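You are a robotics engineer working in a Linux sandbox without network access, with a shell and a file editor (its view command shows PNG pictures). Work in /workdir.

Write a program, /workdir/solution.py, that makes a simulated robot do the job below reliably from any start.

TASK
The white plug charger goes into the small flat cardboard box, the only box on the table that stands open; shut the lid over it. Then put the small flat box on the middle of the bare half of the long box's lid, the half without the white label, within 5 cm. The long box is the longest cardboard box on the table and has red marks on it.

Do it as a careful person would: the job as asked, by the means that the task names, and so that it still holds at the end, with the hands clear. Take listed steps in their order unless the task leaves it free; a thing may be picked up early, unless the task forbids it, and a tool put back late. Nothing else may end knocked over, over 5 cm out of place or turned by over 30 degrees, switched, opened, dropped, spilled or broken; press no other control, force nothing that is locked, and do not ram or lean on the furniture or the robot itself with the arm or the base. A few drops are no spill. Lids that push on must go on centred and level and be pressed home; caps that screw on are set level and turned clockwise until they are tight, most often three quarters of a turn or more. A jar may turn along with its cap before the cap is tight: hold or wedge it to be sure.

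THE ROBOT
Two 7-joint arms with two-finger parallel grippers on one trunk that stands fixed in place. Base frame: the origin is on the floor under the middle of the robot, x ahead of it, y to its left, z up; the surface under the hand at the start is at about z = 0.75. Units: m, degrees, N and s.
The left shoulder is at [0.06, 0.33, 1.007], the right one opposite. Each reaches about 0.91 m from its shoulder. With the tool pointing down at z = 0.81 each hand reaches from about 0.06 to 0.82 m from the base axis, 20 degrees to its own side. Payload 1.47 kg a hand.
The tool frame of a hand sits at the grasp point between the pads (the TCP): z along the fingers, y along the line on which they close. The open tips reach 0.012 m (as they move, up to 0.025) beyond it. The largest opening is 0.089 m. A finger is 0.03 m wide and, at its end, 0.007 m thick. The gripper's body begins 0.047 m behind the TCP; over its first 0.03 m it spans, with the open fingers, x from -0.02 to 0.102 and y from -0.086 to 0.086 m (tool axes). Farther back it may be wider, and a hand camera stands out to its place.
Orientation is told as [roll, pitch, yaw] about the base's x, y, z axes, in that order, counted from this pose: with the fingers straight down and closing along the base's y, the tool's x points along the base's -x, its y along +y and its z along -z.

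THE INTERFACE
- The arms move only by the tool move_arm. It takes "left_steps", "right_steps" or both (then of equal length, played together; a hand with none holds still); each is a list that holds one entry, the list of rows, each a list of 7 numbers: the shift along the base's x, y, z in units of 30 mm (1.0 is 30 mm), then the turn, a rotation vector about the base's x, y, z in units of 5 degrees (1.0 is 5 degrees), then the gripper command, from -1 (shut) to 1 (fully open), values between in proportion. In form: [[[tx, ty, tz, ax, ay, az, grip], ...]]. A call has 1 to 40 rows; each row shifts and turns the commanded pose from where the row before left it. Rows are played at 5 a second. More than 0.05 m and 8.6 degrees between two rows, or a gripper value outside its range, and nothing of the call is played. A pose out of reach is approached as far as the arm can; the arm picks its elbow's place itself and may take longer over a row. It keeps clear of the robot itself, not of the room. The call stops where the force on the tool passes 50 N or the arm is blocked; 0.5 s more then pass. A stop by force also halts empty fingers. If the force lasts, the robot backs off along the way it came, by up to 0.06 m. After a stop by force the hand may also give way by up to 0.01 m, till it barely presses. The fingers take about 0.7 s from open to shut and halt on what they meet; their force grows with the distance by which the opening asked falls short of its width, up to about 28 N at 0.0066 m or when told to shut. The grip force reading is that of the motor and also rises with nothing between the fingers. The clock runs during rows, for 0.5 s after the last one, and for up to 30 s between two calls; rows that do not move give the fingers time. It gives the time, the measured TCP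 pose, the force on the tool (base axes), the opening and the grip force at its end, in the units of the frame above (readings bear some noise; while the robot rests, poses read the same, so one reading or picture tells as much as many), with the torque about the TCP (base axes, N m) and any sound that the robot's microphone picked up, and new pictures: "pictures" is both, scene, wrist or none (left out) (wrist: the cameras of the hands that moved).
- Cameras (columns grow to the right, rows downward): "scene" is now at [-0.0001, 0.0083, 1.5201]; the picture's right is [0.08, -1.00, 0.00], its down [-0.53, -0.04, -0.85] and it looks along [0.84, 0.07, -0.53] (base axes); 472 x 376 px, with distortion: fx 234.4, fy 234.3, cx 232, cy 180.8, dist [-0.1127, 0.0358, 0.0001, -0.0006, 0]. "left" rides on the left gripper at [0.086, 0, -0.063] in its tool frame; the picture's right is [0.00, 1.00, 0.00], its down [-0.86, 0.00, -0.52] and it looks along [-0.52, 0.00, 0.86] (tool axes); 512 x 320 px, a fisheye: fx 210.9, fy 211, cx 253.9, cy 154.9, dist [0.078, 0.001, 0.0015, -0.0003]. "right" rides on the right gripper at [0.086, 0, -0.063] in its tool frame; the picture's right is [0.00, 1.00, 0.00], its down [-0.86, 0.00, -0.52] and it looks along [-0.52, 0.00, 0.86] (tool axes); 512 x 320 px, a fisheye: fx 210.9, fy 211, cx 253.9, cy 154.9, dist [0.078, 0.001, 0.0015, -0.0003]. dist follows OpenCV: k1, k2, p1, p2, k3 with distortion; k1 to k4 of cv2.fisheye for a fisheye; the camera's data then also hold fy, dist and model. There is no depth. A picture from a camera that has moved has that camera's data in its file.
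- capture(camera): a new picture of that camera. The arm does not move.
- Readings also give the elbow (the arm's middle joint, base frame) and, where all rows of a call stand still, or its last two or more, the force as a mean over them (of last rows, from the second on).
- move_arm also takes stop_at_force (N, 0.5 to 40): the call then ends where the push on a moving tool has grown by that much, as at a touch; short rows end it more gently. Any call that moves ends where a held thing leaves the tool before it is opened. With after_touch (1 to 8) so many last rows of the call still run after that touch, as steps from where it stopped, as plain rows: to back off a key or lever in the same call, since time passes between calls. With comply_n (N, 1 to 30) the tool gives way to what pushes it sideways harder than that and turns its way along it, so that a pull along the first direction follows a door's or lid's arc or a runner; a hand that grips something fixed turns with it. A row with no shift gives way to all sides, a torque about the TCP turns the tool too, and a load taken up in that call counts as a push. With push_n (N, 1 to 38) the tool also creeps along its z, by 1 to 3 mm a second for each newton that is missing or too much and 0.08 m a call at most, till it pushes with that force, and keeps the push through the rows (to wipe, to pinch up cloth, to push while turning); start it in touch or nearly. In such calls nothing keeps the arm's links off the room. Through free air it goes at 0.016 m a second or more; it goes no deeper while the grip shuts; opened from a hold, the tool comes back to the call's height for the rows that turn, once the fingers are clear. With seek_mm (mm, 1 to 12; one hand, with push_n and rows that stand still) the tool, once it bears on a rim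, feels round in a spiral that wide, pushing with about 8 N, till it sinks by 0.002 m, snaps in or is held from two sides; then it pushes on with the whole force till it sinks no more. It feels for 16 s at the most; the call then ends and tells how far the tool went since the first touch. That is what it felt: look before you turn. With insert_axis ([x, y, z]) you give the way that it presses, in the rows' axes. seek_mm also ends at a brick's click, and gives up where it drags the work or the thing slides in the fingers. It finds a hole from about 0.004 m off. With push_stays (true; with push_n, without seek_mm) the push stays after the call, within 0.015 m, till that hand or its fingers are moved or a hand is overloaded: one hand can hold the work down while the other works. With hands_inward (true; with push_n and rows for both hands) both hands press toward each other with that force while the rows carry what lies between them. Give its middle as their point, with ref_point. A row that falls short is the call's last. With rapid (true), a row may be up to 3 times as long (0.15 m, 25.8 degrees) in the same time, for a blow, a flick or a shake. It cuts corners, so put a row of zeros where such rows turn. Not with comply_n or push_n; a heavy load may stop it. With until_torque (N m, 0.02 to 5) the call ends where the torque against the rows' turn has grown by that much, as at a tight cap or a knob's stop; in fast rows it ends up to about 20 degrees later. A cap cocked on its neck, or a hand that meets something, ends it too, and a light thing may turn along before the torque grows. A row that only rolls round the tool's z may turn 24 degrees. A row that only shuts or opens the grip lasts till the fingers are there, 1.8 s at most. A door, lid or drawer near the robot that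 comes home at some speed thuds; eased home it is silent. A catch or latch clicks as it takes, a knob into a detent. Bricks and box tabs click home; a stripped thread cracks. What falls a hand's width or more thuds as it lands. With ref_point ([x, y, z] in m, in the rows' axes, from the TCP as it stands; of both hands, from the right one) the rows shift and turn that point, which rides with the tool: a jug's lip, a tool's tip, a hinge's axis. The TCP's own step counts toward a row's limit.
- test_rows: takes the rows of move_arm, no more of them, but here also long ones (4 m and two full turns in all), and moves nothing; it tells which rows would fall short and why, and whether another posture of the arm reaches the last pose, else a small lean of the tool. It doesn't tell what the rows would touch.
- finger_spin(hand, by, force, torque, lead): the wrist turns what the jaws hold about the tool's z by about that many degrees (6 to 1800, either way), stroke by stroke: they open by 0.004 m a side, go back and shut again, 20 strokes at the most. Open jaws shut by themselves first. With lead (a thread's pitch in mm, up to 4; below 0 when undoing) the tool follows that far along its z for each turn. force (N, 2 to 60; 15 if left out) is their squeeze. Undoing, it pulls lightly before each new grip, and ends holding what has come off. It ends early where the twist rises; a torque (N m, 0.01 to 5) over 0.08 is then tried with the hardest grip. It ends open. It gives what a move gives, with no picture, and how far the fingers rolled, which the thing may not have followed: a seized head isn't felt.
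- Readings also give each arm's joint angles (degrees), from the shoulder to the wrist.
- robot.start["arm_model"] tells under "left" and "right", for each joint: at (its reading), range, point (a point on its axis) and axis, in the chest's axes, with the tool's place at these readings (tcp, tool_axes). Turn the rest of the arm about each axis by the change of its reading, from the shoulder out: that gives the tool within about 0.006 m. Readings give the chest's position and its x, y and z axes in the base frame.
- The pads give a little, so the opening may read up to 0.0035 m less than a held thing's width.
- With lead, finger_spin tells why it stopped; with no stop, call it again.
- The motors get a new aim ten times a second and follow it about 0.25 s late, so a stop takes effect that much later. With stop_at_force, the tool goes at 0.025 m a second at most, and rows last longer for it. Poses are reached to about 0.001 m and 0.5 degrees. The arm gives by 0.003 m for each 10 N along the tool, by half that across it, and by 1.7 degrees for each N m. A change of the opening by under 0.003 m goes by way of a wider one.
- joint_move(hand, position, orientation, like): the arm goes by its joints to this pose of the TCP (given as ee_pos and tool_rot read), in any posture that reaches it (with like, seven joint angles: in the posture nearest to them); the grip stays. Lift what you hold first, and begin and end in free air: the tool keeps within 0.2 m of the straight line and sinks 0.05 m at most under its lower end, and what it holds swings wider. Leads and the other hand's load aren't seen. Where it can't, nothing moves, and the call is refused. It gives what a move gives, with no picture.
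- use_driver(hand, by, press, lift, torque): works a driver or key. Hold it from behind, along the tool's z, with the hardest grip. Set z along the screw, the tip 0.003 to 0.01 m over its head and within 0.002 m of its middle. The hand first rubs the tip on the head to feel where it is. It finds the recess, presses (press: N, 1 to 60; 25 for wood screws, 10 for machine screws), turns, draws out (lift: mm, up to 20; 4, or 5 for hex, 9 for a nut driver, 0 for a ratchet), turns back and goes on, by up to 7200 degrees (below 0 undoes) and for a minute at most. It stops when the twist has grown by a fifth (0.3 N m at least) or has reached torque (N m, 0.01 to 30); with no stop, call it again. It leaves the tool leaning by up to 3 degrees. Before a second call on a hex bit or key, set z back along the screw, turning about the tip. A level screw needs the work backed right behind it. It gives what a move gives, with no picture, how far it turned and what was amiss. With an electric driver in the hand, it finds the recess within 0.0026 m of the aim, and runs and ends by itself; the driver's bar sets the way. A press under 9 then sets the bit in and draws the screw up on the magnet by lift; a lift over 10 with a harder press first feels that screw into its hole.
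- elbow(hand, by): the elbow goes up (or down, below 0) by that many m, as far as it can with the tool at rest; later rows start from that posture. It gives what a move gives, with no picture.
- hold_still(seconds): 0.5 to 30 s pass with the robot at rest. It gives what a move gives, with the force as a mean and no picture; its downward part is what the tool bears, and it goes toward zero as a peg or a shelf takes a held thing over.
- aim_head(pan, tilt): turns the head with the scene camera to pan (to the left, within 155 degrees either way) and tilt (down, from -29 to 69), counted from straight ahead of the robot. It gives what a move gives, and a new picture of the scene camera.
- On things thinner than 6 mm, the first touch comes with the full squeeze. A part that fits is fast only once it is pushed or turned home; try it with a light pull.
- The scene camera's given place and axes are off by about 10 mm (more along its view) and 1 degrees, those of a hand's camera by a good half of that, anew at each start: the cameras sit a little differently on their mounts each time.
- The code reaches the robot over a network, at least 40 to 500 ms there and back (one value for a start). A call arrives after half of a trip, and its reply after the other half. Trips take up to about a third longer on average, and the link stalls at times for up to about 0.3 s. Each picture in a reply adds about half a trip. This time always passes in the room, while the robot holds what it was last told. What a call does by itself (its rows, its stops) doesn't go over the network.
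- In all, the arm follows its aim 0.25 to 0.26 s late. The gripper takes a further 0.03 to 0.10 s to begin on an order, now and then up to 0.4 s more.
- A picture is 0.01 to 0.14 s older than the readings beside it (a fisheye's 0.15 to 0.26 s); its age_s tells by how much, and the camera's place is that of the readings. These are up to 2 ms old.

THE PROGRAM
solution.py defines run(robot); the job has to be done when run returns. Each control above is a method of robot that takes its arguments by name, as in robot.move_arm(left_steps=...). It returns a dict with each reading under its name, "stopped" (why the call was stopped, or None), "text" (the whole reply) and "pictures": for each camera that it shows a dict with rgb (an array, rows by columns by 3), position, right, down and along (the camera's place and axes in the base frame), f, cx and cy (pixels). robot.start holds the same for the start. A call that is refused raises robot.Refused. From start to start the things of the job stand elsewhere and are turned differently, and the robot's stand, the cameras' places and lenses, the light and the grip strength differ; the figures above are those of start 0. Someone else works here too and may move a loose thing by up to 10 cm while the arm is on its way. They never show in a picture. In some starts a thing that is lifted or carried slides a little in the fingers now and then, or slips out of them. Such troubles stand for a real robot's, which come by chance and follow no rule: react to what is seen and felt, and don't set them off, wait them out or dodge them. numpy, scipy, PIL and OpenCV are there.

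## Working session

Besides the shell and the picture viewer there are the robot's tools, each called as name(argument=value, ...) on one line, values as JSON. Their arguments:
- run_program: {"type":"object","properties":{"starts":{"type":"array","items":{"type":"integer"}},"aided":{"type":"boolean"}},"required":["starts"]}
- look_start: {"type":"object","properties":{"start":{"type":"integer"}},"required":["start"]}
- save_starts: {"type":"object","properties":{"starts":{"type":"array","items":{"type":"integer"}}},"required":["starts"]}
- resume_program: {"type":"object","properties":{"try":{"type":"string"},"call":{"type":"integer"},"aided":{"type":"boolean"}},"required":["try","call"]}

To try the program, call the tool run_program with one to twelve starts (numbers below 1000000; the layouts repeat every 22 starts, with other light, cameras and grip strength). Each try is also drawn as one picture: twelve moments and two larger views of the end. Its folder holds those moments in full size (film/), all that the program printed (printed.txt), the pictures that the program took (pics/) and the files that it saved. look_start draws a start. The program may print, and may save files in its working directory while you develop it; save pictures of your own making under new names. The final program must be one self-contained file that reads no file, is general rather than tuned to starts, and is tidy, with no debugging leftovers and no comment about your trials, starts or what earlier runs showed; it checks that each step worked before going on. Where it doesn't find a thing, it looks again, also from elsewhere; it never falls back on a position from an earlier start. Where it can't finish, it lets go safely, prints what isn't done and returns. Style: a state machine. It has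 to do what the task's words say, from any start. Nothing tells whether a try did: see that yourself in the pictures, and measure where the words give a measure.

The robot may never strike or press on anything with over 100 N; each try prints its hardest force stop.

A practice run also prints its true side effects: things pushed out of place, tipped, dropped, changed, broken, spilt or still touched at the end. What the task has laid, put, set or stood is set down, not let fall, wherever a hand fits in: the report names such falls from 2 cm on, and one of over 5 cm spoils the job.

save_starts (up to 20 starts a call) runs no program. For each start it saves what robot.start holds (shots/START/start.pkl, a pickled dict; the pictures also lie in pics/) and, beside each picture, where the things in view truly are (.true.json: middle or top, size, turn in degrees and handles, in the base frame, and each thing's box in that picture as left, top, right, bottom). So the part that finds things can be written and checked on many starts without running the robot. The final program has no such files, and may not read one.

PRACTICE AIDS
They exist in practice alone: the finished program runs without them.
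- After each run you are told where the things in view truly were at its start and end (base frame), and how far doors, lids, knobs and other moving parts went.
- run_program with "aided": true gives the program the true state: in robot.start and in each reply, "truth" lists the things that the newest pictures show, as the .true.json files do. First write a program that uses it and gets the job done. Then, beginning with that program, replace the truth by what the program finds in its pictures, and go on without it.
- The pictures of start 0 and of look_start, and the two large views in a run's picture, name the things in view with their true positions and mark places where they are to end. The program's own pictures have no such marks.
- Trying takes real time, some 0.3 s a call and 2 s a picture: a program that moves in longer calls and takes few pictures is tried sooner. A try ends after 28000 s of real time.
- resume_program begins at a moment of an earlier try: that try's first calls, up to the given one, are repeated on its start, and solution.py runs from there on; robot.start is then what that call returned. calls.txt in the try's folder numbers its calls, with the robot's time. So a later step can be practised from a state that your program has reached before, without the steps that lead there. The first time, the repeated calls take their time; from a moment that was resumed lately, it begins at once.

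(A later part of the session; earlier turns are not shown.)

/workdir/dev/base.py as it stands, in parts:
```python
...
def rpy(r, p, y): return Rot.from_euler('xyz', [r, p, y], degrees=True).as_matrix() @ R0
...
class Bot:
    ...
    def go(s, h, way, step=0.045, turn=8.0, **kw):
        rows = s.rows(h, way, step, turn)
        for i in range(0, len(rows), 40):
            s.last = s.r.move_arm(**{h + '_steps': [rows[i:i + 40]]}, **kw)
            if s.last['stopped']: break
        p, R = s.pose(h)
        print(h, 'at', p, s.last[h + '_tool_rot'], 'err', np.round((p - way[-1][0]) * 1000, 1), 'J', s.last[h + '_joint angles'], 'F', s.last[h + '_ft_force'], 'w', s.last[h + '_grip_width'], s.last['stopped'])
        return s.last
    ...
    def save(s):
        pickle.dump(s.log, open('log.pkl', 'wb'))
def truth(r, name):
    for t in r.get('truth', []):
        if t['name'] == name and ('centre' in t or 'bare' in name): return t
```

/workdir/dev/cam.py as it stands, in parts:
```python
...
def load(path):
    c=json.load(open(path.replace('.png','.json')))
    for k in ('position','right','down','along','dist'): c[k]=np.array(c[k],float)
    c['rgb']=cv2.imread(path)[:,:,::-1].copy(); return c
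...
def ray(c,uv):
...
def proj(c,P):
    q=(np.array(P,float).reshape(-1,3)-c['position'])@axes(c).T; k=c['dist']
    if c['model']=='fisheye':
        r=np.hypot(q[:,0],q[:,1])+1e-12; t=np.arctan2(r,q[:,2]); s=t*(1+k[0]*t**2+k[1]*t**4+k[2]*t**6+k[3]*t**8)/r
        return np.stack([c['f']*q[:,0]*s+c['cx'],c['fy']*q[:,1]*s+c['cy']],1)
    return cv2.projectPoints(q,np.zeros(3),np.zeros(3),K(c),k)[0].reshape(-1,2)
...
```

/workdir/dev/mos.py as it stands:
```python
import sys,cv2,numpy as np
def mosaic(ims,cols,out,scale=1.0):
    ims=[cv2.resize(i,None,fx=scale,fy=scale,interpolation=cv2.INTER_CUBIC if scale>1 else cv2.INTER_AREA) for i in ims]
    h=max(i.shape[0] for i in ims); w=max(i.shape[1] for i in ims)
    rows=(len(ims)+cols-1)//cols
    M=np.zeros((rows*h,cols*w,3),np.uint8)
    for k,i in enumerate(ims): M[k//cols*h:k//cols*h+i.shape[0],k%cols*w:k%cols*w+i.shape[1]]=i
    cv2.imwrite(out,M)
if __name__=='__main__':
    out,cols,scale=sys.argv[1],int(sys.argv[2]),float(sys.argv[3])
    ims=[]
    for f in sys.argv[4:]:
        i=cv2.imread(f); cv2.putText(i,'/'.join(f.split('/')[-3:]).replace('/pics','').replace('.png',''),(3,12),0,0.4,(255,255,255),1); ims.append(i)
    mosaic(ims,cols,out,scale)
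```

run_program(starts=[9], aided=true)

```text
start 9: the program ran to its end; ended at 18 s after 16 calls; force stops 0; side effects: none; picture: runs/005_start9/film.png
truly, at the start (base frame, m): plug charger middle [0.547, -0.366, 0.762], turned 51.0 degrees; small flat box top [0.51, -0.07, 0.753], turned 0.0 degrees; small flat box lid middle [0.51, -0.028, 0.828], turned to 95.0 degrees (shut 0.0, open 170.0); small flat box middle [0.51, -0.07, 0.767], turned 0.0 degrees; bare front half of the long box lid top [0.881, 0.163, 0.831], turned -95.0 degrees; free end of the full spare tape roll middle [0.424, 0.539, 0.984], turned to 0.0 degrees (shut -10.0, open 178.0); free end of the packing tape roll middle [0.611, -0.441, 0.774], turned to 0.0 degrees (shut -10.0, open 178.0)
truly, at the end (base frame, m): plug charger middle [0.547, -0.366, 0.762], turned 51.0 degrees; small flat box top [0.51, -0.07, 0.753], turned 0.0 degrees; small flat box lid middle [0.51, -0.028, 0.828], turned to 95.0 degrees (shut 0.0, open 170.0); small flat box middle [0.51, -0.07, 0.767], turned 0.0 degrees; bare front half of the long box lid top [0.881, 0.163, 0.831], turned -95.0 degrees
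truly, parts that move: small flat box lid turns from 0 (shut) to 170 (open) degrees: 95 at the start, 95 to 95 on the way, 95 at the end; free end of the full spare tape roll turns from -10 (shut) to 178 (open) degrees: 0 at the start, 0 to 0 on the way, 0 at the end; free end of the packing tape roll turns from -10 (shut) to 178 (open) degrees: 0 at the start, 0 to 0 on the way, 0 at the end
89.58, -138.98], 'range': [[-175.0, 175.0], [-116.0, 118.0], [-175.0, 175.0], [-3.0, 181.0], [-175.0, 175.0], [-95.0, 178.0], [-175.0, 175.0]], 'point': [[0.06, -0.33, 0.0], [0.06, -0.33, 0.0], [0.0162, -0.5102, 0.2269], [0.0578, -0.4896, 0.2513], [0.3384, -0.2895, 0.3189], [0.3384, -0.2895, 0.3189], [0.3958, -0.2396, 0.2219]], 'axis': [[0.0, 0.0, 1.0], [-0.9717, 0.2362, 0.0], [-0.1495, -0.615, 0.7742], [-0.5906, 0.6836, 0.4289], [0.7545, 0.6563, -0.0071], [-0.6563, 0.7545, -0.0002], [0.0003, 0.0, -1.0]], 'slides': [False, False, False, False, False, False, False], 'tcp': [0.3959, -0.2396, 0.0721], 'tool_axes': [[-1.0, 0.0001, -0.0003], [0.0001, 1.0, 0.0], [0.0003, 0.0, -1.0]]}}
left at [0.4997 0.0803 1.0001] [0.0, 0.1, 0.0] err [-0.3  0.3  0.1] J [57.1, 6.7, -29.1, 104.4, 3.4, 69.9, -153.0] F [-0.2, -0.2, 1.0] w 0.0884 None
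right at [ 0.48   -0.159   1.1202] [59.7, 0.3, 0.0] err [0.  1.  0.2] J [92.9, -62.2, -67.0, 124.1, -4.0, 54.9, -153.1] F [-0.7, 0.5, 0.2] w 0.089 None
[ 0.54090932 -0.07155495  1.07      ] [[-8.55278438e-01  0.00000000e+00 -5.18168691e-01]
 [-5.18168691e-01 -6.93889390e-18  8.55278438e-01]
 [ 0.00000000e+00  1.00000000e+00 -6.93889390e-18]]
right at [ 0.5416 -0.0726  1.0697] [90.4, -0.3, 31.1] err [ 0.7 -1.  -0.3] J [135.8, -94.3, -78.9, 88.2, -6.7, 78.0, -169.2] F [0.3, -0.3, 0.3] w 0.089 None
time: 12.3
left_ee_pos: [0.4995, 0.0802, 1.0]
left_tool_rot: [0.1, -0.1, -89.9]
left_ft_force: [0.0, -0.7, -0.8]
left_ft_torque: [0.06, -0.02, 0.0]
left_grip_width: 0.0884
left_finger_force: 0.0
left_joint angles: [47.3, 6.0, -18.6, 104.7, 2.0, 69.5, 118.2]
left_elbow: [0.1272, 0.2844, 1.292]
right_ee_pos: [0.5414, -0.0722, 1.0695]
right_tool_rot: [90.3, -0.2, 31.0]
right_ft_force: [-0.7, 0.9, -0.4]
right_ft_torque: [-0.02, 0.01, -0.05]
right_grip_width: 0.089
right_finger_force: 0.1
right_joint angles: [135.8, -94.3, -79.0, 88.4, -6.7, 77.9, -169.1]
right_elbow: [0.3031, -0.496, 0.997]
chest position: [0.0, 0.0002, 1.007]
chest axes: [[1.0, 0.0, 0.0], [0.0, 1.0, 0.0], [0.0, 0.0, 1.0]]
head pan, tilt: [-1.1, 53.7]
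left at [0.4995 0.08   1.    ] [0.1, 0.0, -90.0] err [ 0.  -0.2  0. ] J [47.3, 6.0, -18.5, 104.7, 2.0, 69.5, 118.2] F [-0.5, -0.5, 0.2] w 0.0599 None
left at [0.4995 0.08   1.0001] [0.1, 0.0, -90.0] err [0.  0.  0.1] J [47.3, 6.0, -18.5, 104.7, 2.0, 69.5, 118.2] F [0.3, -0.2, -0.1] w 0.0359 None
left at [0.4995 0.08   1.0001] [0.1, 0.0, -90.0] err [0. 0. 0.] J [47.3, 6.0, -18.5, 104.7, 2.0, 69.5, 118.2] F [-0.1, -0.2, 0.0] w 0.0 None
```

View /tmp/a.png

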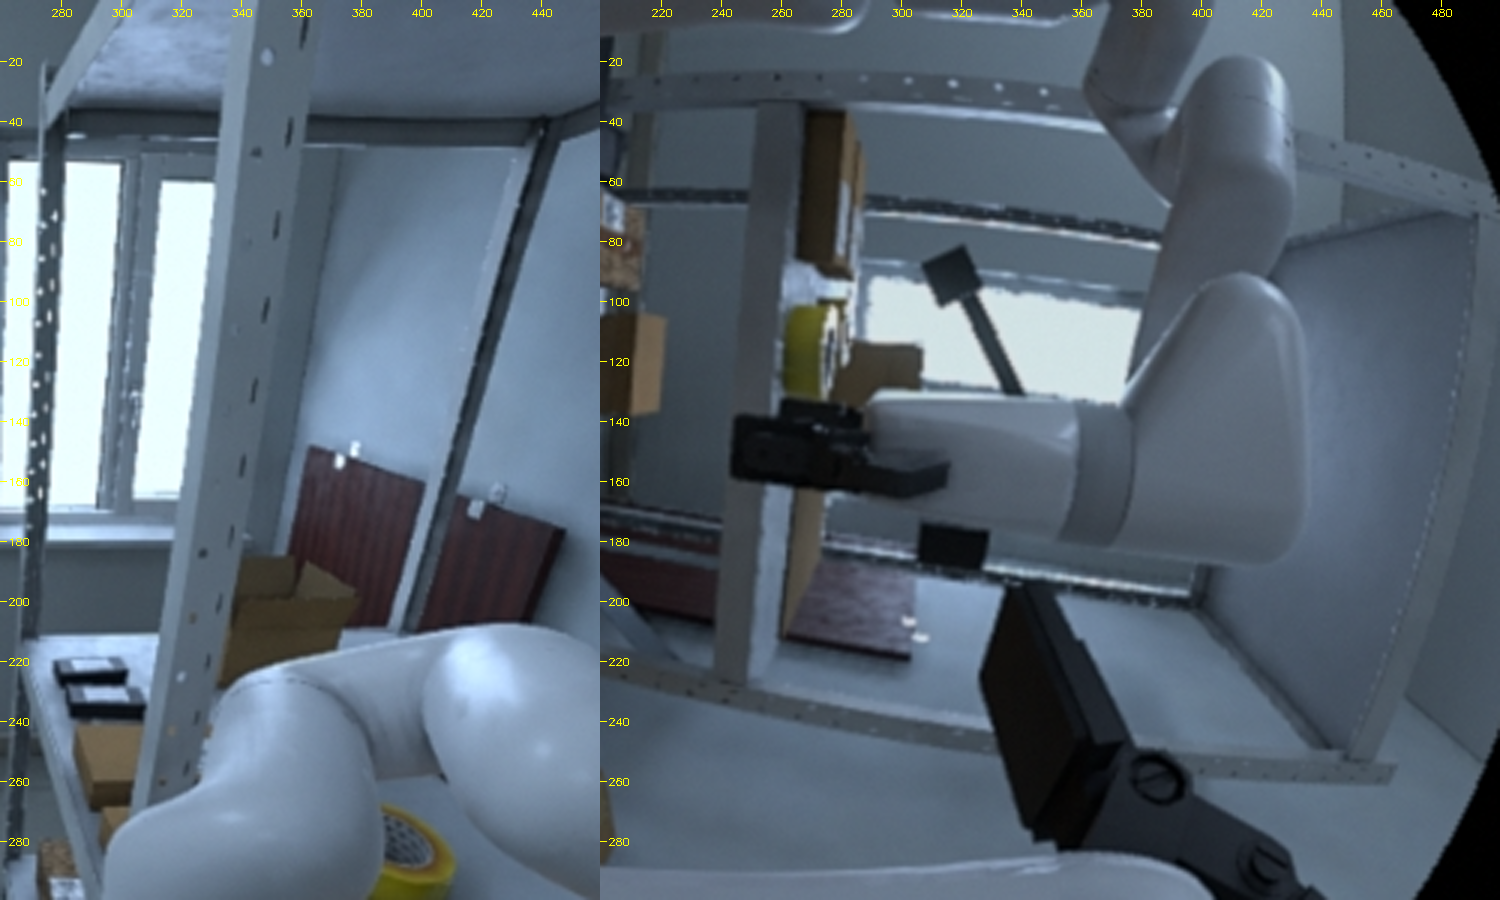

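```bash
cd /workdir; ls runs/005_start9/pics/*.png; python3 - <<'EOF'
import sys; sys.path.insert(0,'dev')
from cam import *
import glob
P='runs/004_start9/pics/'
a=load(P+'002_scene.png'); b=load(P+'011_right.png')
# post: vertical planes from two cameras
def inter(c1,u1,c2,u2):
    d1=ray(c1,u1)[0][:2]; d2=ray(c2,u2)[0][:2]
    t=np.linalg.solve(np.array([d1,-d2]).T,c2['position'][:2]-c1['position'][:2]); return c1['position'][:2]+d1*t[0]
print('post', inter(a,(327,120),b,(300,25)), inter(a,(350,120),b,(300,35)), inter(a,(335,120),b,(300,25)))
fs=sorted(glob.glob('runs/005_start9/pics/*right.png'))[1:]
outs=[]
for f in fs[1:]:
    c=load(f)
    xs=np.arange(-0.13,0.13,0.0005); zs=np.arange(0.3,-0.05,-0.0005)
    X,Z=np.meshgrid(xs,zs)
    Pw=np.stack([0.4997+X,np.full_like(X,0.08),1.0+Z],-1)
    uv=proj(c,Pw).reshape(*X.shape,2).astype(np.float32)
    im=cv2.remap(c['rgb'][:,:,::-1],uv[...,0],uv[...,1],cv2.INTER_CUBIC)
    im=(255*(im/255.)**0.6).astype(np.uint8)
    for k in range(-12,13,2):
        x=int((k/100+0.13)/0.0005); im[:,x]=im[:,x]*0.7+np.array([0,70,70]); cv2.putText(im,str(k),(x-5,690),0,0.4,(0,255,255))
    for k in range(-4,30,2):
        y=int((0.3-k/100)/0.0005); im[y]=im[y]*0.7+np.array([0,70,70]); cv2.putText(im,str(k),(0,y),0,0.4,(0,255,255))
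    outs.append(im)
from mos import mosaic
mosaic(outs,3,'/tmp/a.png')
EOF
```

```text
runs/005_start9/pics/000_left.png
runs/005_start9/pics/000_right.png
runs/005_start9/pics/000_scene.png
runs/005_start9/pics/003_right.png
runs/005_start9/pics/006_right.png
runs/005_start9/pics/009_right.png
runs/005_start9/pics/011_right.png
runs/005_start9/pics/012_left.png
runs/005_start9/pics/014_right.png
runs/005_start9/pics/015_left.png
runs/005_start9/pics/018_right.png
runs/005_start9/pics/019_left.png
post [0.08706362 0.51982614] [0.12775481 0.50668068] [0.09481101 0.50201191]
```

View /tmp/a.png

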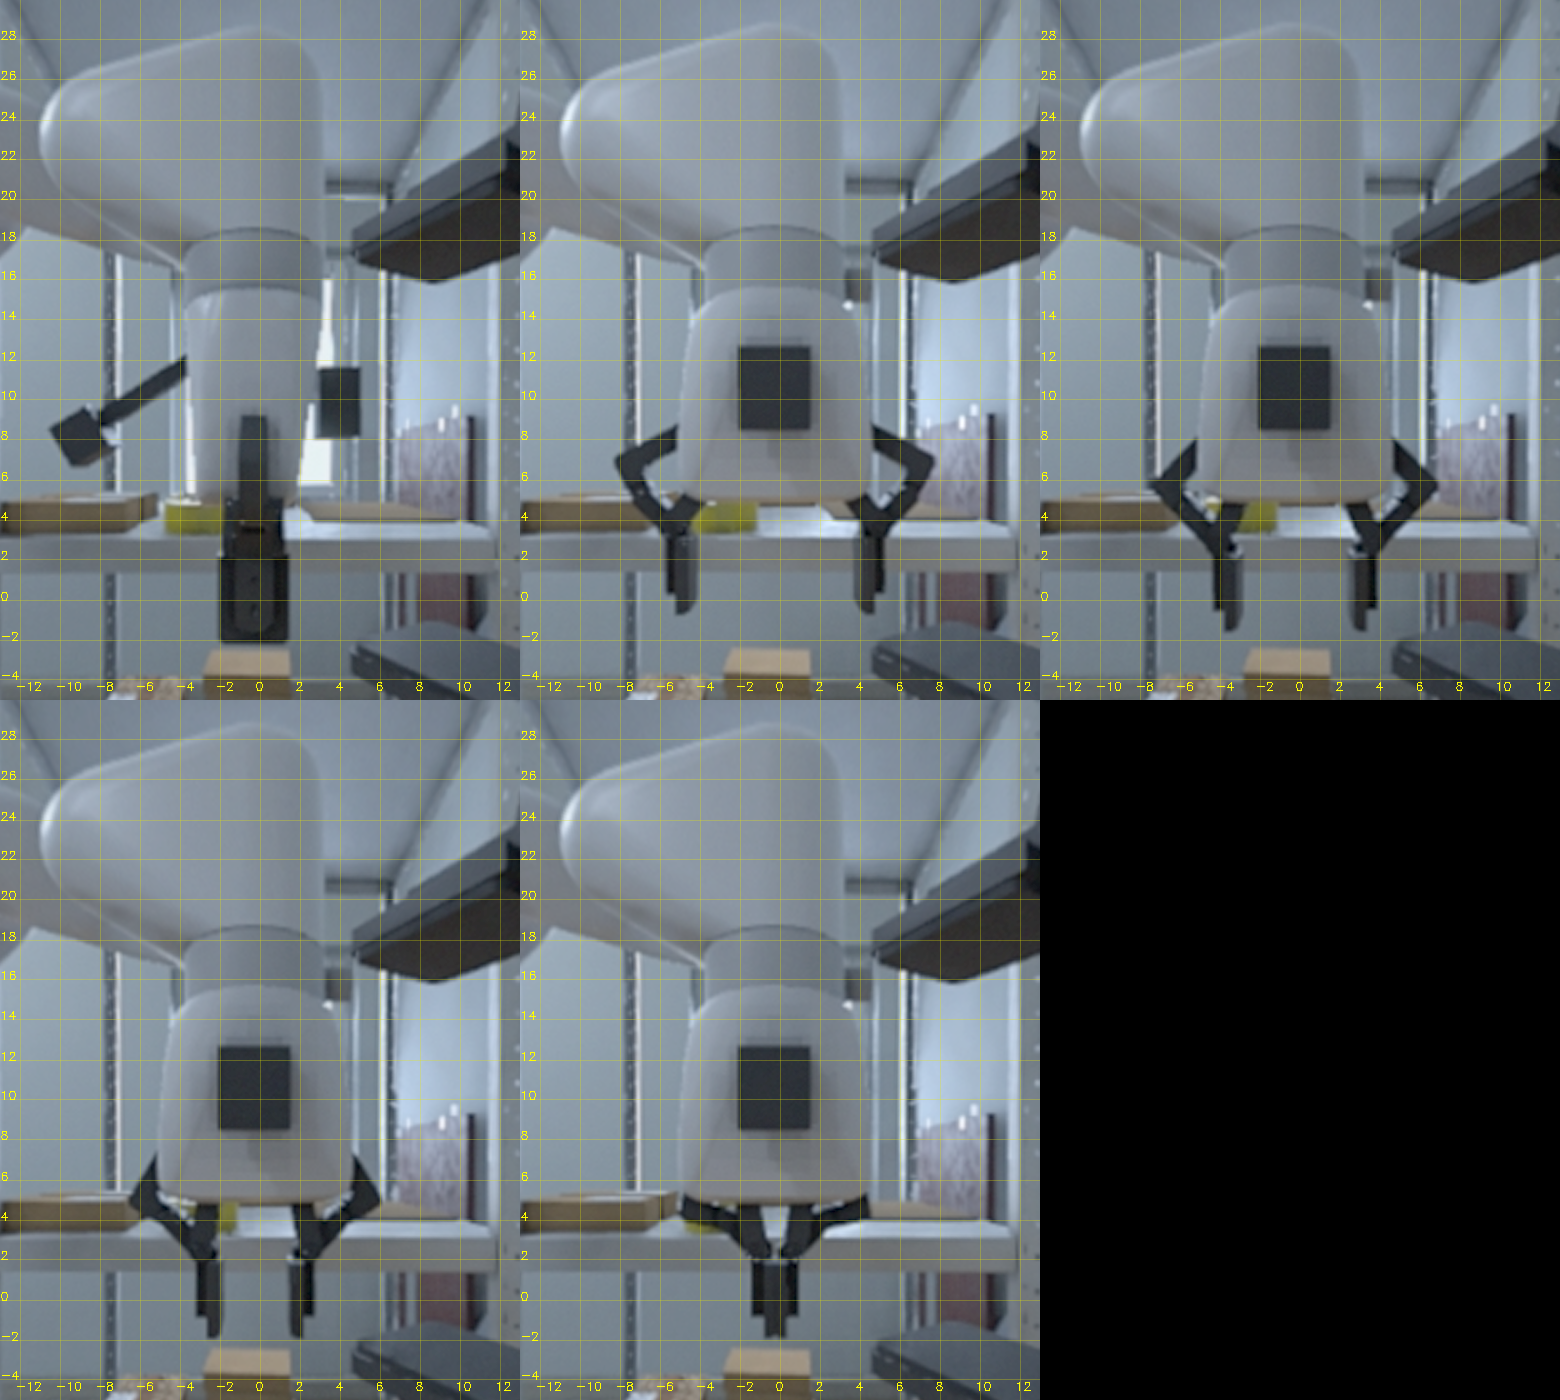

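```bash
cd /workdir; cat > dev/e4.py <<'EOF'
def run(robot):
    b = Bot(robot)
    def tell(tag):
        r = b.last
        l = truth(r, 'small flat box lid'); x = truth(r, 'small flat box')
        print('   ', tag, 'lid', l and l['now'], 'box', x and (x['centre'], x['yaw'], x['tilt']), [k for k in r['text'].split('\n') if 'sound' in k or 'heard' in k or 'click' in k])
    r = robot.joint_move(hand='right', position=[0.51, -0.12, 0.98], orientation=[0, 0, 180], like=[30, 0, 0, 90, 0, 90, 30]); b.last = r
    print(r['text'])
    R = rpy(0, 0, 180)
    hy, hz = -0.031, 0.785
    def tip(a, r, off):   # tool point for a tip edge at angle a, radius r
        return np.array([0.51, hy - r * np.cos(np.radians(a)) + off, hz + r * np.sin(np.radians(a)) + 0.025])
    b.go('right', [((0.51, -0.075, 0.92), R, -1)], pictures='both'); tell('above')
    # push open
    b.go('right', [((0.51, -0.075, 0.86), R, -1)], pictures='both'); tell('inside')
    for y in (-0.04, -0.02, 0.0):
        b.go('right', [((0.51, y, 0.855), R, -1)], step=0.005, pictures='both'); tell('pushed')
    b.go('right', [((0.51, -0.06, 0.86), R, -1)], step=0.005, pictures='both'); tell('released')
    b.last = robot.hold_still(seconds=3); b.last = robot.move_arm(right_steps=[[[0,0,0,0,0,0,-1]]], pictures='both'); tell('waited')
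    b.go('right', [((0.51, -0.06, 0.93), R, -1), ((0.51, 0.06, 0.93), R, -1), (tip(150, 0.06, 0.03), R, -1)], pictures='both'); tell('behind')
    b.go('right', [(tip(a, 0.06, 0.01), R, -1) for a in range(140, 49, -10)], step=0.006, pictures='both'); tell('50')
    b.go('right', [(tip(a, 0.06, 0.01), R, -1) for a in range(60, 111, 10)], step=0.006, pictures='both'); tell('back')
    b.go('right', [(tip(a, 0.06, 0.01), R, -1) for a in range(100, 19, -10)], step=0.006, pictures='both'); tell('20')
    b.go('right', [(tip(a, 0.06, 0.01), R, -1) for a in range(30, 81, 10)], step=0.006, pictures='both'); tell('back')
    b.go('right', [(tip(a, 0.06, 0.01), R, -1) for a in range(70, 19, -10)], step=0.006, pictures='both'); tell('20')
    for a in (15, 12, 9, 6, 3, 0, -2):
        b.go('right', [(tip(a, 0.06, 0.005), R, -1)], step=0.003, pictures='both'); tell(str(a))
    print(b.last['text'])
    b.go('right', [((0.51, -0.07, 0.9), R, -1)], step=0.01, pictures='both'); tell('up')
    b.last = robot.hold_still(seconds=5); b.go('right', [((0.51, -0.07, 0.9), R, 1)], pictures='both'); tell('waited')
    b.save()
EOF
cat dev/base.py dev/e4.py > solution.py
```

```text
(no output)
```

run_program(starts=[9], aided=true)

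```text
start 9: the program ran to its end; ended at 65 s after 25 calls; force stops 0; side effects: none; picture: runs/006_start9/film.png
truly, at the start (base frame, m): plug charger middle [0.547, -0.366, 0.762], turned 51.0 degrees; small flat box top [0.51, -0.07, 0.753], turned 0.0 degrees; small flat box lid middle [0.51, -0.028, 0.828], turned to 95.0 degrees (shut 0.0, open 170.0); small flat box middle [0.51, -0.07, 0.767], turned 0.0 degrees; bare front half of the long box lid top [0.881, 0.163, 0.831], turned -95.0 degrees; free end of the full spare tape roll middle [0.424, 0.539, 0.984], turned to 0.0 degrees (shut -10.0, open 178.0); free end of the packing tape roll middle [0.611, -0.441, 0.774], turned to 0.0 degrees (shut -10.0, open 178.0)
truly, at the end (base frame, m): plug charger middle [0.547, -0.366, 0.762], turned 51.0 degrees; small flat box top [0.512, -0.104, 0.753], turned 0.0 degrees; small flat box lid middle [0.512, -0.108, 0.784], turned to -0.0 degrees (shut 0.0, open 170.0); small flat box middle [0.512, -0.104, 0.767], turned 0.0 degrees; bare front half of the long box lid top [0.881, 0.163, 0.831], turned -95.0 degrees; free end of the packing tape roll middle [0.611, -0.441, 0.774], turned to 0.0 degrees (shut -10.0, open 178.0); free end of the full spare tape roll middle [0.424, 0.539, 0.984], turned to 0.0 degrees (shut -10.0, open 178.0); gashed adapter box lid middle [0.936, -0.101, 0.798], turned to -0.0 degrees (shut 0.0, open 170.0); flat adapter box lid middle [0.937, 0.016, 0.798], turned to -0.0 degrees (shut 0.0, open 170.0); gashed adapter box middle [0.935, -0.105, 0.774], turned -92.0 degrees
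truly, parts that move: small flat box lid turns from 0 (shut) to 170 (open) degrees: 95 at the start, -0 to 95.1 on the way, -0 at the end; free end of the full spare tape roll turns from -10 (shut) to 178 (open) degrees: 0 at the start, 0 to 0 on the way, 0 at the end; free end of the packing tape roll turns from -10 (shut) to 178 (open) degrees: 0 at the start, 0 to 0 on the way, 0 at the end; gashed adapter box lid turns from 0 (shut) to 170 (open) degrees: -0 at the start, -0 to -0 on the way, -0 at the end; flat adapter box lid turns from 0 (shut) to 170 (open) degrees: -0 at the start, -0 to -0 on the way, -0 at the end; long box lid turns from 0 (shut) to 170 (open) degrees: -0 at the start, -0 to -0 on the way, -0 at the end
04, 0.767], 0.0, 0) []
right at [ 0.5101 -0.0837  0.8225] [0.2, 0.0, -179.8] err [0.1 1.  0. ] J [-33.1, 47.3, 71.8, 113.6, -53.0, 61.4, 63.4] F [0.5, 0.1, -0.3] w 0.0 None
    12 lid 25.4 box ([0.512, -0.104, 0.767], 0.0, 0) []
right at [ 0.5099 -0.0868  0.8185] [-0.2, 0.0, 179.8] err [-0.1 -1.5 -0.9] J [-33.8, 47.4, 71.6, 114.4, -53.3, 60.4, 63.6] F [0.0, -0.2, -0.5] w 0.0 None
    9 lid 16.0 box ([0.511, -0.105, 0.767], 0.0, 0) []
right at [ 0.5102 -0.085   0.8165] [0.2, 0.0, 179.7] err [0.2 0.7 0.2] J [-32.9, 47.5, 71.0, 113.9, -53.5, 60.6, 63.9] F [0.1, -0.4, 0.1] w 0.0 None
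    6 lid 13.0 box ([0.511, -0.105, 0.767], 0.0, 0) []
right at [ 0.5101 -0.0863  0.8122] [-0.2, 0.0, -179.8] err [ 0.1 -0.4 -0.9] J [-33.3, 47.9, 70.7, 114.4, -53.9, 59.7, 63.5] F [0.7, 1.0, 0.8] w 0.0 None
    3 lid 0.1 box ([0.511, -0.105, 0.767], 0.0, 0) ['heard: click']
right at [ 0.5097 -0.0856  0.8113] [0.3, 0.1, -179.8] err [-0.3  0.4  1.3] J [-32.6, 47.8, 70.4, 114.2, -54.0, 60.1, 63.7] F [-0.3, -0.5, 0.4] w 0.0 None
    0 lid 0.1 box ([0.511, -0.105, 0.767], 0.0, 0) []
right at [ 0.5101 -0.0849  0.8108] [-0.3, 0.2, 179.8] err [0.1 1.1 2.9] J [-32.9, 47.9, 70.3, 114.4, -54.0, 59.3, 64.0] F [-1.2, -0.1, 4.9] w 0.0 None
    -2 lid -0.0 box ([0.512, -0.104, 0.767], 0.0, 0) []
time: 54.2
left_ee_pos: [0.4435, 0.1308, 1.05]
left_tool_rot: [0.0, 0.0, 0.0]
left_ft_force: [-0.1, 0.3, 0.1]
left_ft_torque: [0.0, -0.02, -0.01]
left_grip_width: 0.0884
left_finger_force: 0.0
left_joint angles: [58.1, -10.5, -28.0, 113.1, -5.0, 76.2, -148.3]
left_elbow: [0.0761, 0.3497, 1.3026]
right_ee_pos: [0.5101, -0.0849, 0.8108]
right_tool_rot: [-0.3, 0.2, 179.8]
right_ft_force: [-1.2, -0.1, 4.9]
right_ft_torque: [-0.04, 0.06, 0.02]
right_grip_width: 0.0
right_finger_force: 21.9
right_joint angles: [-32.9, 47.9, 70.3, 114.4, -54.0, 59.3, 64.0]
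right_elbow: [0.2785, -0.4148, 1.1905]
right joints allow a turn about the tool's z of: [140.0, -250.0]
chest position: [-0.0001, 0.0002, 1.007]
chest axes: [[1.0, 0.0, 0.0001], [0.0, 1.0, 0.0], [-0.0001, 0.0, 1.0]]
head pan, tilt: [-1.1, 53.7]
right at [ 0.51   -0.0715  0.8972] [0.0, -0.1, 180.0] err [ 0.  -1.5 -2.8] J [-35.2, 43.1, 79.7, 108.9, -45.9, 69.4, 60.8] F [-0.1, 0.2, 0.9] w 0.0 None
    up lid -0.0 box ([0.512, -0.104, 0.767], 0.0, 0) []
right at [ 0.5103 -0.0693  0.9002] [0.0, 0.0, 180.0] err [0.3 0.7 0.2] J [-34.8, 43.0, 79.7, 108.5, -45.6, 69.7, 60.8] F [0.7, -0.2, 0.1] w 0.0889 None
    waited lid -0.0 box ([0.512, -0.104, 0.767], 0.0, 0) []
```

```bash
cd /workdir; cat runs/006_start9/printed.txt
```

```text
time: 4.0
left_ee_pos: [0.4438, 0.1306, 1.0498]
left_tool_rot: [0.0, 0.0, 0.0]
left_ft_force: [-0.8, 0.1, 0.1]
left_ft_torque: [-0.01, -0.01, 0.03]
left_grip_width: 0.0884
left_finger_force: 0.1
left_joint angles: [58.2, -10.4, -28.1, 113.1, -5.0, 76.2, -148.3]
left_elbow: [0.0761, 0.3497, 1.3026]
right_ee_pos: [0.5103, -0.1197, 0.9797]
right_tool_rot: [0.0, 0.0, 179.9]
right_ft_force: [0.3, 0.5, 0.0]
right_ft_torque: [-0.02, 0.01, -0.05]
right_grip_width: 0.089
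right_finger_force: 0.1
right_joint angles: [23.1, 4.7, 2.0, 109.3, -0.2, 66.0, 25.3]
right_elbow: [0.1278, -0.3002, 1.2966]
chest position: [0.0, 0.0002, 1.007]
chest axes: [[1.0, 0.0, 0.0], [0.0, 1.0, 0.0], [0.0, 0.0, 1.0]]
head pan, tilt: [-1.1, 53.7]
right at [ 0.5093 -0.0759  0.9206] [-0.1, -0.1, 179.9] err [-0.7 -0.9  0.6] J [25.7, 11.4, 4.0, 110.7, -0.8, 58.0, 30.2] F [-0.5, -0.6, -0.1] w 0.0 None
    above lid 95.0 box ([0.51, -0.07, 0.767], 0.0, 0) []
right at [ 0.511  -0.0751  0.8609] [-0.1, 0.1, -179.7] err [ 1.  -0.1  0.9] J [25.7, 16.3, 4.0, 114.8, -1.4, 48.9, 30.0] F [0.9, -0.1, 0.6] w 0.0 None
    inside lid 95.0 box ([0.51, -0.07, 0.767], 0.0, 0) []
right at [ 0.5092 -0.0383  0.8538] [0.4, 0.0, 179.9] err [-0.8  1.7 -1.2] J [28.6, 20.1, 4.8, 110.5, -2.6, 49.8, 34.9] F [0.5, -0.4, 0.5] w 0.0 None
    pushed lid 95.0 box ([0.51, -0.068, 0.772], 0.0, 7) []
right at [ 0.5099 -0.0206  0.8552] [-0.2, 0.0, 179.8] err [-0.1 -0.6  0.2] J [29.6, 21.5, 5.4, 108.1, -2.4, 50.4, 36.3] F [0.1, 0.4, 0.4] w 0.0 None
    pushed lid 95.0 box ([0.51, -0.063, 0.778], 0.0, 17) []
right at [ 5.107e-01 -3.000e-04  8.557e-01] [-0.1, 0.0, -179.7] err [ 0.7 -0.3  0.7] J [31.0, 23.7, 5.8, 104.8, -2.9, 51.5, 37.7] F [-0.2, -0.2, 0.4] w 0.0 None
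    pushed lid 95.1 box ([0.51, -0.057, 0.784], 0.0, 27) []
right at [ 0.5097 -0.0606  0.8599] [-0.1, 0.0, 179.9] err [-0.3 -0.6 -0.1] J [26.6, 17.4, 4.6, 113.2, -1.6, 49.4, 32.2] F [0.9, 0.9, 0.0] w 0.0 None
    released lid 95.1 box ([0.51, -0.07, 0.767], 0.0, 0) []
    waited lid 95.1 box ([0.51, -0.07, 0.767], 0.0, 0) []
right at [0.5089 0.0517 0.8407] [-0.1, -0.1, 179.9] err [-1.1  0.7  0.7] J [-7.8, 53.1, 66.1, 93.4, -51.5, 68.9, 70.2] F [0.0, 0.9, -1.2] w 0.0 None
    behind lid 95.1 box ([0.51, -0.07, 0.767], 0.0, 0) []
right at [ 0.5104 -0.0598  0.8557] [0.4, 0.0, 179.9] err [ 0.4 -0.2 -0.3] J [-30.1, 45.8, 74.0, 109.5, -49.6, 65.6, 63.7] F [0.3, 1.4, -0.1] w 0.0 None
    50 lid 77.1 box ([0.511, -0.101, 0.767], 0.0, 0) []
right at [ 5.101e-01 -5.000e-04  8.664e-01] [-0.1, 0.0, -179.7] err [ 0.1 -0.   0. ] J [-19.0, 48.1, 71.2, 101.0, -49.0, 68.7, 66.4] F [0.1, -0.7, -0.1] w 0.0 None
    back lid 77.1 box ([0.511, -0.101, 0.767], 0.0, 0) []
right at [ 0.5098 -0.0772  0.83  ] [-0.1, 0.0, 179.9] err [-0.2  0.2 -0.5] J [-32.7, 47.2, 72.6, 112.9, -52.3, 62.1, 63.7] F [0.3, -0.2, 0.2] w 0.0 None
    20 lid 43.3 box ([0.511, -0.102, 0.767], 0.0, 0) []
right at [ 0.5112 -0.0318  0.8699] [-0.1, 0.0, 179.9] err [ 1.2 -0.4  0.8] J [-25.6, 46.6, 73.9, 105.2, -48.8, 67.9, 64.9] F [0.2, -0.1, -0.4] w 0.0 None
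    back lid 43.3 box ([0.511, -0.102, 0.767], 0.0, 0) []
right at [ 0.5091 -0.0773  0.83  ] [-0.1, 0.0, 179.9] err [-0.9  0.1 -0.5] J [-32.8, 47.2, 72.7, 113.0, -52.3, 62.1, 63.8] F [1.7, 0.6, 0.2] w 0.0 None
    20 lid 42.1 box ([0.511, -0.102, 0.767], 0.0, 0) []
right at [ 0.51   -0.084   0.8263] [0.2, 0.0, -179.8] err [ 0.  -0.   0.8] J [-33.4, 47.1, 72.3, 113.6, -52.7, 61.8, 63.2] F [0.1, -0.5, 0.3] w 0.0 None
    15 lid 31.6 box ([0.512, -0.104, 0.767], 0.0, 0) []
right at [ 0.5101 -0.0837  0.8225] [0.2, 0.0, -179.8] err [0.1 1.  0. ] J [-33.1, 47.3, 71.8, 113.6, -53.0, 61.4, 63.4] F [0.5, 0.1, -0.3] w 0.0 None
    12 lid 25.4 box ([0.512, -0.104, 0.767], 0.0, 0) []
right at [ 0.5099 -0.0868  0.8185] [-0.2, 0.0, 179.8] err [-0.1 -1.5 -0.9] J [-33.8, 47.4, 71.6, 114.4, -53.3, 60.4, 63.6] F [0.0, -0.2, -0.5] w 0.0 None
    9 lid 16.0 box ([0.511, -0.105, 0.767], 0.0, 0) []
right at [ 0.5102 -0.085   0.8165] [0.2, 0.0, 179.7] err [0.2 0.7 0.2] J [-32.9, 47.5, 71.0, 113.9, -53.5, 60.6, 63.9] F [0.1, -0.4, 0.1] w 0.0 None
    6 lid 13.0 box ([0.511, -0.105, 0.767], 0.0, 0) []
right at [ 0.5101 -0.0863  0.8122] [-0.2, 0.0, -179.8] err [ 0.1 -0.4 -0.9] J [-33.3, 47.9, 70.7, 114.4, -53.9, 59.7, 63.5] F [0.7, 1.0, 0.8] w 0.0 None
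    3 lid 0.1 box ([0.511, -0.105, 0.767], 0.0, 0) ['heard: click']
right at [ 0.5097 -0.0856  0.8113] [0.3, 0.1, -179.8] err [-0.3  0.4  1.3] J [-32.6, 47.8, 70.4, 114.2, -54.0, 60.1, 63.7] F [-0.3, -0.5, 0.4] w 0.0 None
    0 lid 0.1 box ([0.511, -0.105, 0.767], 0.0, 0) []
right at [ 0.5101 -0.0849  0.8108] [-0.3, 0.2, 179.8] err [0.1 1.1 2.9] J [-32.9, 47.9, 70.3, 114.4, -54.0, 59.3, 64.0] F [-1.2, -0.1, 4.9] w 0.0 None
    -2 lid -0.0 box ([0.512, -0.104, 0.767], 0.0, 0) []
time: 54.2
left_ee_pos: [0.4435, 0.1308, 1.05]
left_tool_rot: [0.0, 0.0, 0.0]
left_ft_force: [-0.1, 0.3, 0.1]
left_ft_torque: [0.0, -0.02, -0.01]
left_grip_width: 0.0884
left_finger_force: 0.0
left_joint angles: [58.1, -10.5, -28.0, 113.1, -5.0, 76.2, -148.3]
left_elbow: [0.0761, 0.3497, 1.3026]
right_ee_pos: [0.5101, -0.0849, 0.8108]
right_tool_rot: [-0.3, 0.2, 179.8]
right_ft_force: [-1.2, -0.1, 4.9]
right_ft_torque: [-0.04, 0.06, 0.02]
right_grip_width: 0.0
right_finger_force: 21.9
right_joint angles: [-32.9, 47.9, 70.3, 114.4, -54.0, 59.3, 64.0]
right_elbow: [0.2785, -0.4148, 1.1905]
right joints allow a turn about the tool's z of: [140.0, -250.0]
chest position: [-0.0001, 0.0002, 1.007]
chest axes: [[1.0, 0.0, 0.0001], [0.0, 1.0, 0.0], [-0.0001, 0.0, 1.0]]
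head pan, tilt: [-1.1, 53.7]
right at [ 0.51   -0.0715  0.8972] [0.0, -0.1, 180.0] err [ 0.  -1.5 -2.8] J [-35.2, 43.1, 79.7, 108.9, -45.9, 69.4, 60.8] F [-0.1, 0.2, 0.9] w 0.0 None
    up lid -0.0 box ([0.512, -0.104, 0.767], 0.0, 0) []
right at [ 0.5103 -0.0693  0.9002] [0.0, 0.0, 180.0] err [0.3 0.7 0.2] J [-34.8, 43.0, 79.7, 108.5, -45.6, 69.7, 60.8] F [0.7, -0.2, 0.1] w 0.0889 None
    waited lid -0.0 box ([0.512, -0.104, 0.767], 0.0, 0) []
```

```bash
cd /workdir; cat > dev/kin.py <<'EOF'
import numpy as np
from scipy.spatial.transform import Rotation
class Chain:
    def __init__(self, start, hand):
        model = start["arm_model"][hand]
        chest, axes = np.array(start["chest position"]), np.array(start["chest axes"])
        self.zero = np.radians(model["at"])
        self.low, self.high = np.radians(model["range"]).T
        self.points = np.array(model["point"]) @ axes + chest
        self.axes = np.array(model["axis"]) @ axes
        self.axes /= np.linalg.norm(self.axes, axis=1)[:, None]
        self.tcp = np.array(model["tcp"]) @ axes + chest
        self.tool = (np.array(model["tool_axes"]) @ axes).T
        self.cross = np.cross(np.eye(3), self.axes[:, None])
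    def forward(self, q):
        turn, shift = np.tile(np.eye(3), (len(q), 1, 1)), np.zeros((len(q), 3))
        points, axes = [], []
        for i, angle in enumerate((q - self.zero).T[:, :, None, None]):
            points.append(turn @ self.points[i] + shift)
            axes.append(turn @ self.axes[i])
            turn = turn @ (np.eye(3) + np.sin(angle) * self.cross[i] + (1 - np.cos(angle)) * self.cross[i] @ self.cross[i])
            shift = points[-1] - turn @ self.points[i]
        return turn @ self.tcp + shift, turn @ self.tool, np.stack(points, 1), np.stack(axes, 1)
    def solve(self, q, position, rotation, steps, pull=None):
        for k in range(steps + 1):
            p, r, points, axes = self.forward(q)
            error = np.hstack([position - p, 0.25 * Rotation.from_matrix(rotation @ r.transpose(0, 2, 1)).as_rotvec()])
            if k == steps: break
            jac = np.concatenate([np.cross(axes, p[:, None] - points), 0.25 * axes], 2)
            inverse = jac @ np.linalg.inv(jac.transpose(0, 2, 1) @ jac + 1e-4 * np.eye(6))
            move = (inverse @ error[..., None])[..., 0]
            q = q + move / np.maximum(1, np.abs(move).max(1, keepdims=True) / 0.4)
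        return q, np.linalg.norm(error, axis=1)
EOF
python3 - <<'EOF'
import sys,pickle; sys.path.insert(0,'dev')
from kin import *; from base import rpy
np.set_printoptions(precision=3,suppress=True,linewidth=160)
for s in range(11):
    d=pickle.load(open(f'shots/{s}/start.pkl','rb'))
    c=Chain(d,'left'); p,r,P,A=c.forward(np.radians([d['left_joint angles']]))
    print(s,d['left_joint angles'],d['left_elbow'],'house',P[0,3]+0.075*A[0,3], d['right_joint angles'])
d=pickle.load(open('shots/9/start.pkl','rb'))
c=Chain(d,'left')
for q in ([52.0, -18.6, -32.8, 119.0, -10.2, 77.0, -157.2],[29.5, 37.5, -20.9, 78.6, 5.9, 32.0, -167.7],[20.4, 54.6, -12.8, 67.1, -4.4, 15.2, -159.2],[0,0,0,90,0,90,0]):
    p,r,P,A=c.forward(np.radians([q])); print(p,P[0,3],A[0,3],P[0,3]+0.075*A[0,3],np.linalg.norm(P[0,4]-P[0,0]))
print(P,A,r)
for j4 in (10,20,25,30,35,40,50,60): 
    p,r,P,A=c.forward(np.radians([[0,0,0,j4,0,90,0]])); print(j4,np.linalg.norm(P[0,4]-P[0,0]))
def follow(c,q,p1,R1,n=20):
    q=np.radians([q]); p,r,_,_=c.forward(q); rv=Rotation.from_matrix(R1@r[0].T).as_rotvec()
    for t in np.linspace(0,1,n)[1:]:
        q,e=c.solve(q,p+(np.array(p1)-p)*t,Rotation.from_rotvec(rv*t).as_matrix()@r,3)
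    print(np.degrees(q[0]).round(1),e)
follow(c,d['left_joint angles'],[0.4489,0.2343,1.0494],rpy(0,0,0))
follow(c,[52.0, -18.6, -32.8, 119.0, -10.2, 77.0, -157.2],[0.8,0.165,.98],rpy(0,-35,0))
follow(c,d['left_joint angles'],[0.5,0.08,1.0],rpy(0,0,0)); print('real [57.1, 6.7, -29.1, 104.4, 3.4, 69.9, -153.0]')
c=Chain(d,'right')
p,r,P,A=c.forward(np.radians([[0,0,0,90,0,90,0]])); print(A,r)
follow(c,[23.1, 4.7, 2.0, 109.3, -0.2, 66.0, 25.3],[0.51,0,0.855],rpy(0,0,180)); print('real [31.0, 23.7, 5.8, 104.8, -2.9, 51.5, 37.7]')
follow(c,d['right_joint angles'],[0.5476,-0.3658,0.8824],rpy(0,0,0)); print('real [106.5, -33.4, -102.4, 117.7, -38.0, 60.6, -157.3]')
follow(c,[113.1, -39.2, -112.3, 120.4, -46.8, 53.3, -152.2],[0.5093,-0.0705,0.9683],rpy(0,0,0)); print('real [146.3, -26.7, -104.7, 104.1, -27.8, 70.8, -130.2]')
EOF
```

```text
0 [5.2, 6.8, 23.5, 100.2, -2.8, 73.6, -150.7] [0.1396, 0.3025, 1.2917] house [0.176 0.367 1.289] [-47.3, -15.2, -2.3, 115.4, -0.6, 79.8, 130.6]
1 [38.2, -16.7, -27.4, 125.6, -8.1, 69.5, -165.4] [0.0425, 0.3731, 1.302] house [0.059 0.446 1.291] [86.7, -20.2, -51.8, 113.8, -16.1, 79.4, -140.2]
2 [56.2, -10.8, -26.5, 114.2, -5.0, 75.5, -148.7] [0.0737, 0.3487, 1.3039] house [0.112 0.415 1.297] [79.9, -31.7, -48.9, 126.8, -24.1, 76.5, -138.5]
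3 [32.0, -28.5, -14.1, 122.8, -6.7, 85.0, -159.8] [-0.0127, 0.3899, 1.2886] house [0.011 0.461 1.28 ] [86.5, -21.2, -51.7, 115.1, -16.9, 78.8, -139.9]
4 [50.2, -16.2, -11.8, 115.0, -3.3, 80.9, -140.6] [0.0485, 0.3627, 1.3034] house [0.095 0.42  1.298] [73.0, -45.3, -40.0, 123.9, -27.3, 93.4, -139.3]
5 [32.9, -6.1, -3.3, 113.2, -0.4, 72.9, -150.3] [0.0794, 0.3179, 1.3057] house [0.116 0.386 1.303] [85.4, -49.9, -54.0, 124.2, -38.2, 90.5, -136.5]
6 [40.0, -13.2, -13.5, 114.8, -3.1, 78.1, -152.5] [0.0558, 0.3516, 1.3013] house [0.089 0.417 1.3  ] [60.9, -32.7, -45.5, 120.6, -22.8, 84.1, -157.2]
7 [112.6, -47.8, -81.8, 99.1, -47.2, 89.8, -145.1] [0.1894, 0.5052, 1.2089] house [0.219 0.548 1.154] [84.2, -25.7, -49.6, 116.9, -19.6, 80.9, -139.2]
8 [24.9, 3.3, 11.1, 106.0, -0.7, 70.8, -143.8] [0.1172, 0.291, 1.2982] house [0.162 0.353 1.296] [-64.0, -37.5, 48.1, 121.0, 27.0, 86.5, 155.8]
9 [58.2, -10.4, -28.1, 113.1, -5.0, 76.2, -148.3] [0.0761, 0.3497, 1.3026] house [0.115 0.414 1.297] [76.3, -39.3, -42.7, 121.5, -25.4, 89.6, -139.0]
10 [29.3, 1.7, 5.4, 107.6, -0.2, 70.7, -145.2] [0.1115, 0.2984, 1.2973] house [0.153 0.358 1.298] [-64.6, -38.5, 50.5, 124.8, 28.9, 83.0, 155.1]
[[0.449 0.235 1.049]] [0.051 0.388 1.299] [ 0.347  0.922 -0.173] [0.077 0.458 1.286] 0.43564043052567597
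[[0.799 0.163 0.981]] [0.258 0.239 1.21 ] [0.214 0.952 0.217] [0.274 0.311 1.226] 0.574269508620395
[[0.87  0.163 0.903]] [0.316 0.247 1.135] [0.22  0.959 0.181] [0.332 0.319 1.149] 0.6015297656440541
[[0.531 0.33  1.131]] [0.113 0.33  1.3  ] [ 0.  1. -0.] [0.113 0.405 1.3  ] 0.5415914856971259
[[[0.06  0.33  1.007]
  [0.06  0.33  1.007]
  [0.06  0.33  1.3  ]
  [0.113 0.33  1.3  ]
  [0.455 0.33  1.378]
  [0.455 0.33  1.378]
  [0.531 0.33  1.281]]] [[[ 0.  0. -1.]
  [ 0.  1.  0.]
  [-0. -0. -1.]
  [ 0.  1. -0.]
  [-1.  0. -0.]
  [ 0.  1. -0.]
  [ 0.  0.  1.]]] [[[ 1. -0. -0.]
  [-0. -1. -0.]
  [-0.  0. -1.]]]
10 0.6447338545412271
20 0.6486141645850818
25 0.6487162503862444
30 0.6475918981811487
35 0.645243292279893
40 0.641674996378939
50 0.6309094425763324
60 0.6153789952023252
[  52.9  -18.8  -33.5  119.   -10.5   77.1 -156.7] [0.]
[  36.9   39.9  -31.7   78.5   18.1   32.6 -174.7] [0.]
[  57.7    6.7  -29.6  104.5    3.5   69.8 -153. ] [0.]
real [57.1, 6.7, -29.1, 104.4, 3.4, 69.9, -153.0]
[[[ 0.  0.  1.]
  [ 0.  1.  0.]
  [-0.  0.  1.]
  [ 0.  1. -0.]
  [ 1. -0.  0.]
  [ 0.  1. -0.]
  [ 0. -0. -1.]]] [[[ 1. -0.  0.]
  [-0. -1. -0.]
  [ 0.  0. -1.]]]
[ 31.1  23.8   5.8 104.8  -3.   51.6  38.2] [0.]
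real [31.0, 23.7, 5.8, 104.8, -2.9, 51.5, 37.7]
[ 106.3  -33.5 -102.2  117.9  -38.3   60.4 -157. ] [0.]
real [106.5, -33.4, -102.4, 117.7, -38.0, 60.6, -157.3]
[ 144.8  -29.6 -101.8  103.9  -30.6   72.2 -128.5] [0.]
real [146.3, -26.7, -104.7, 104.1, -27.8, 70.8, -130.2]
```

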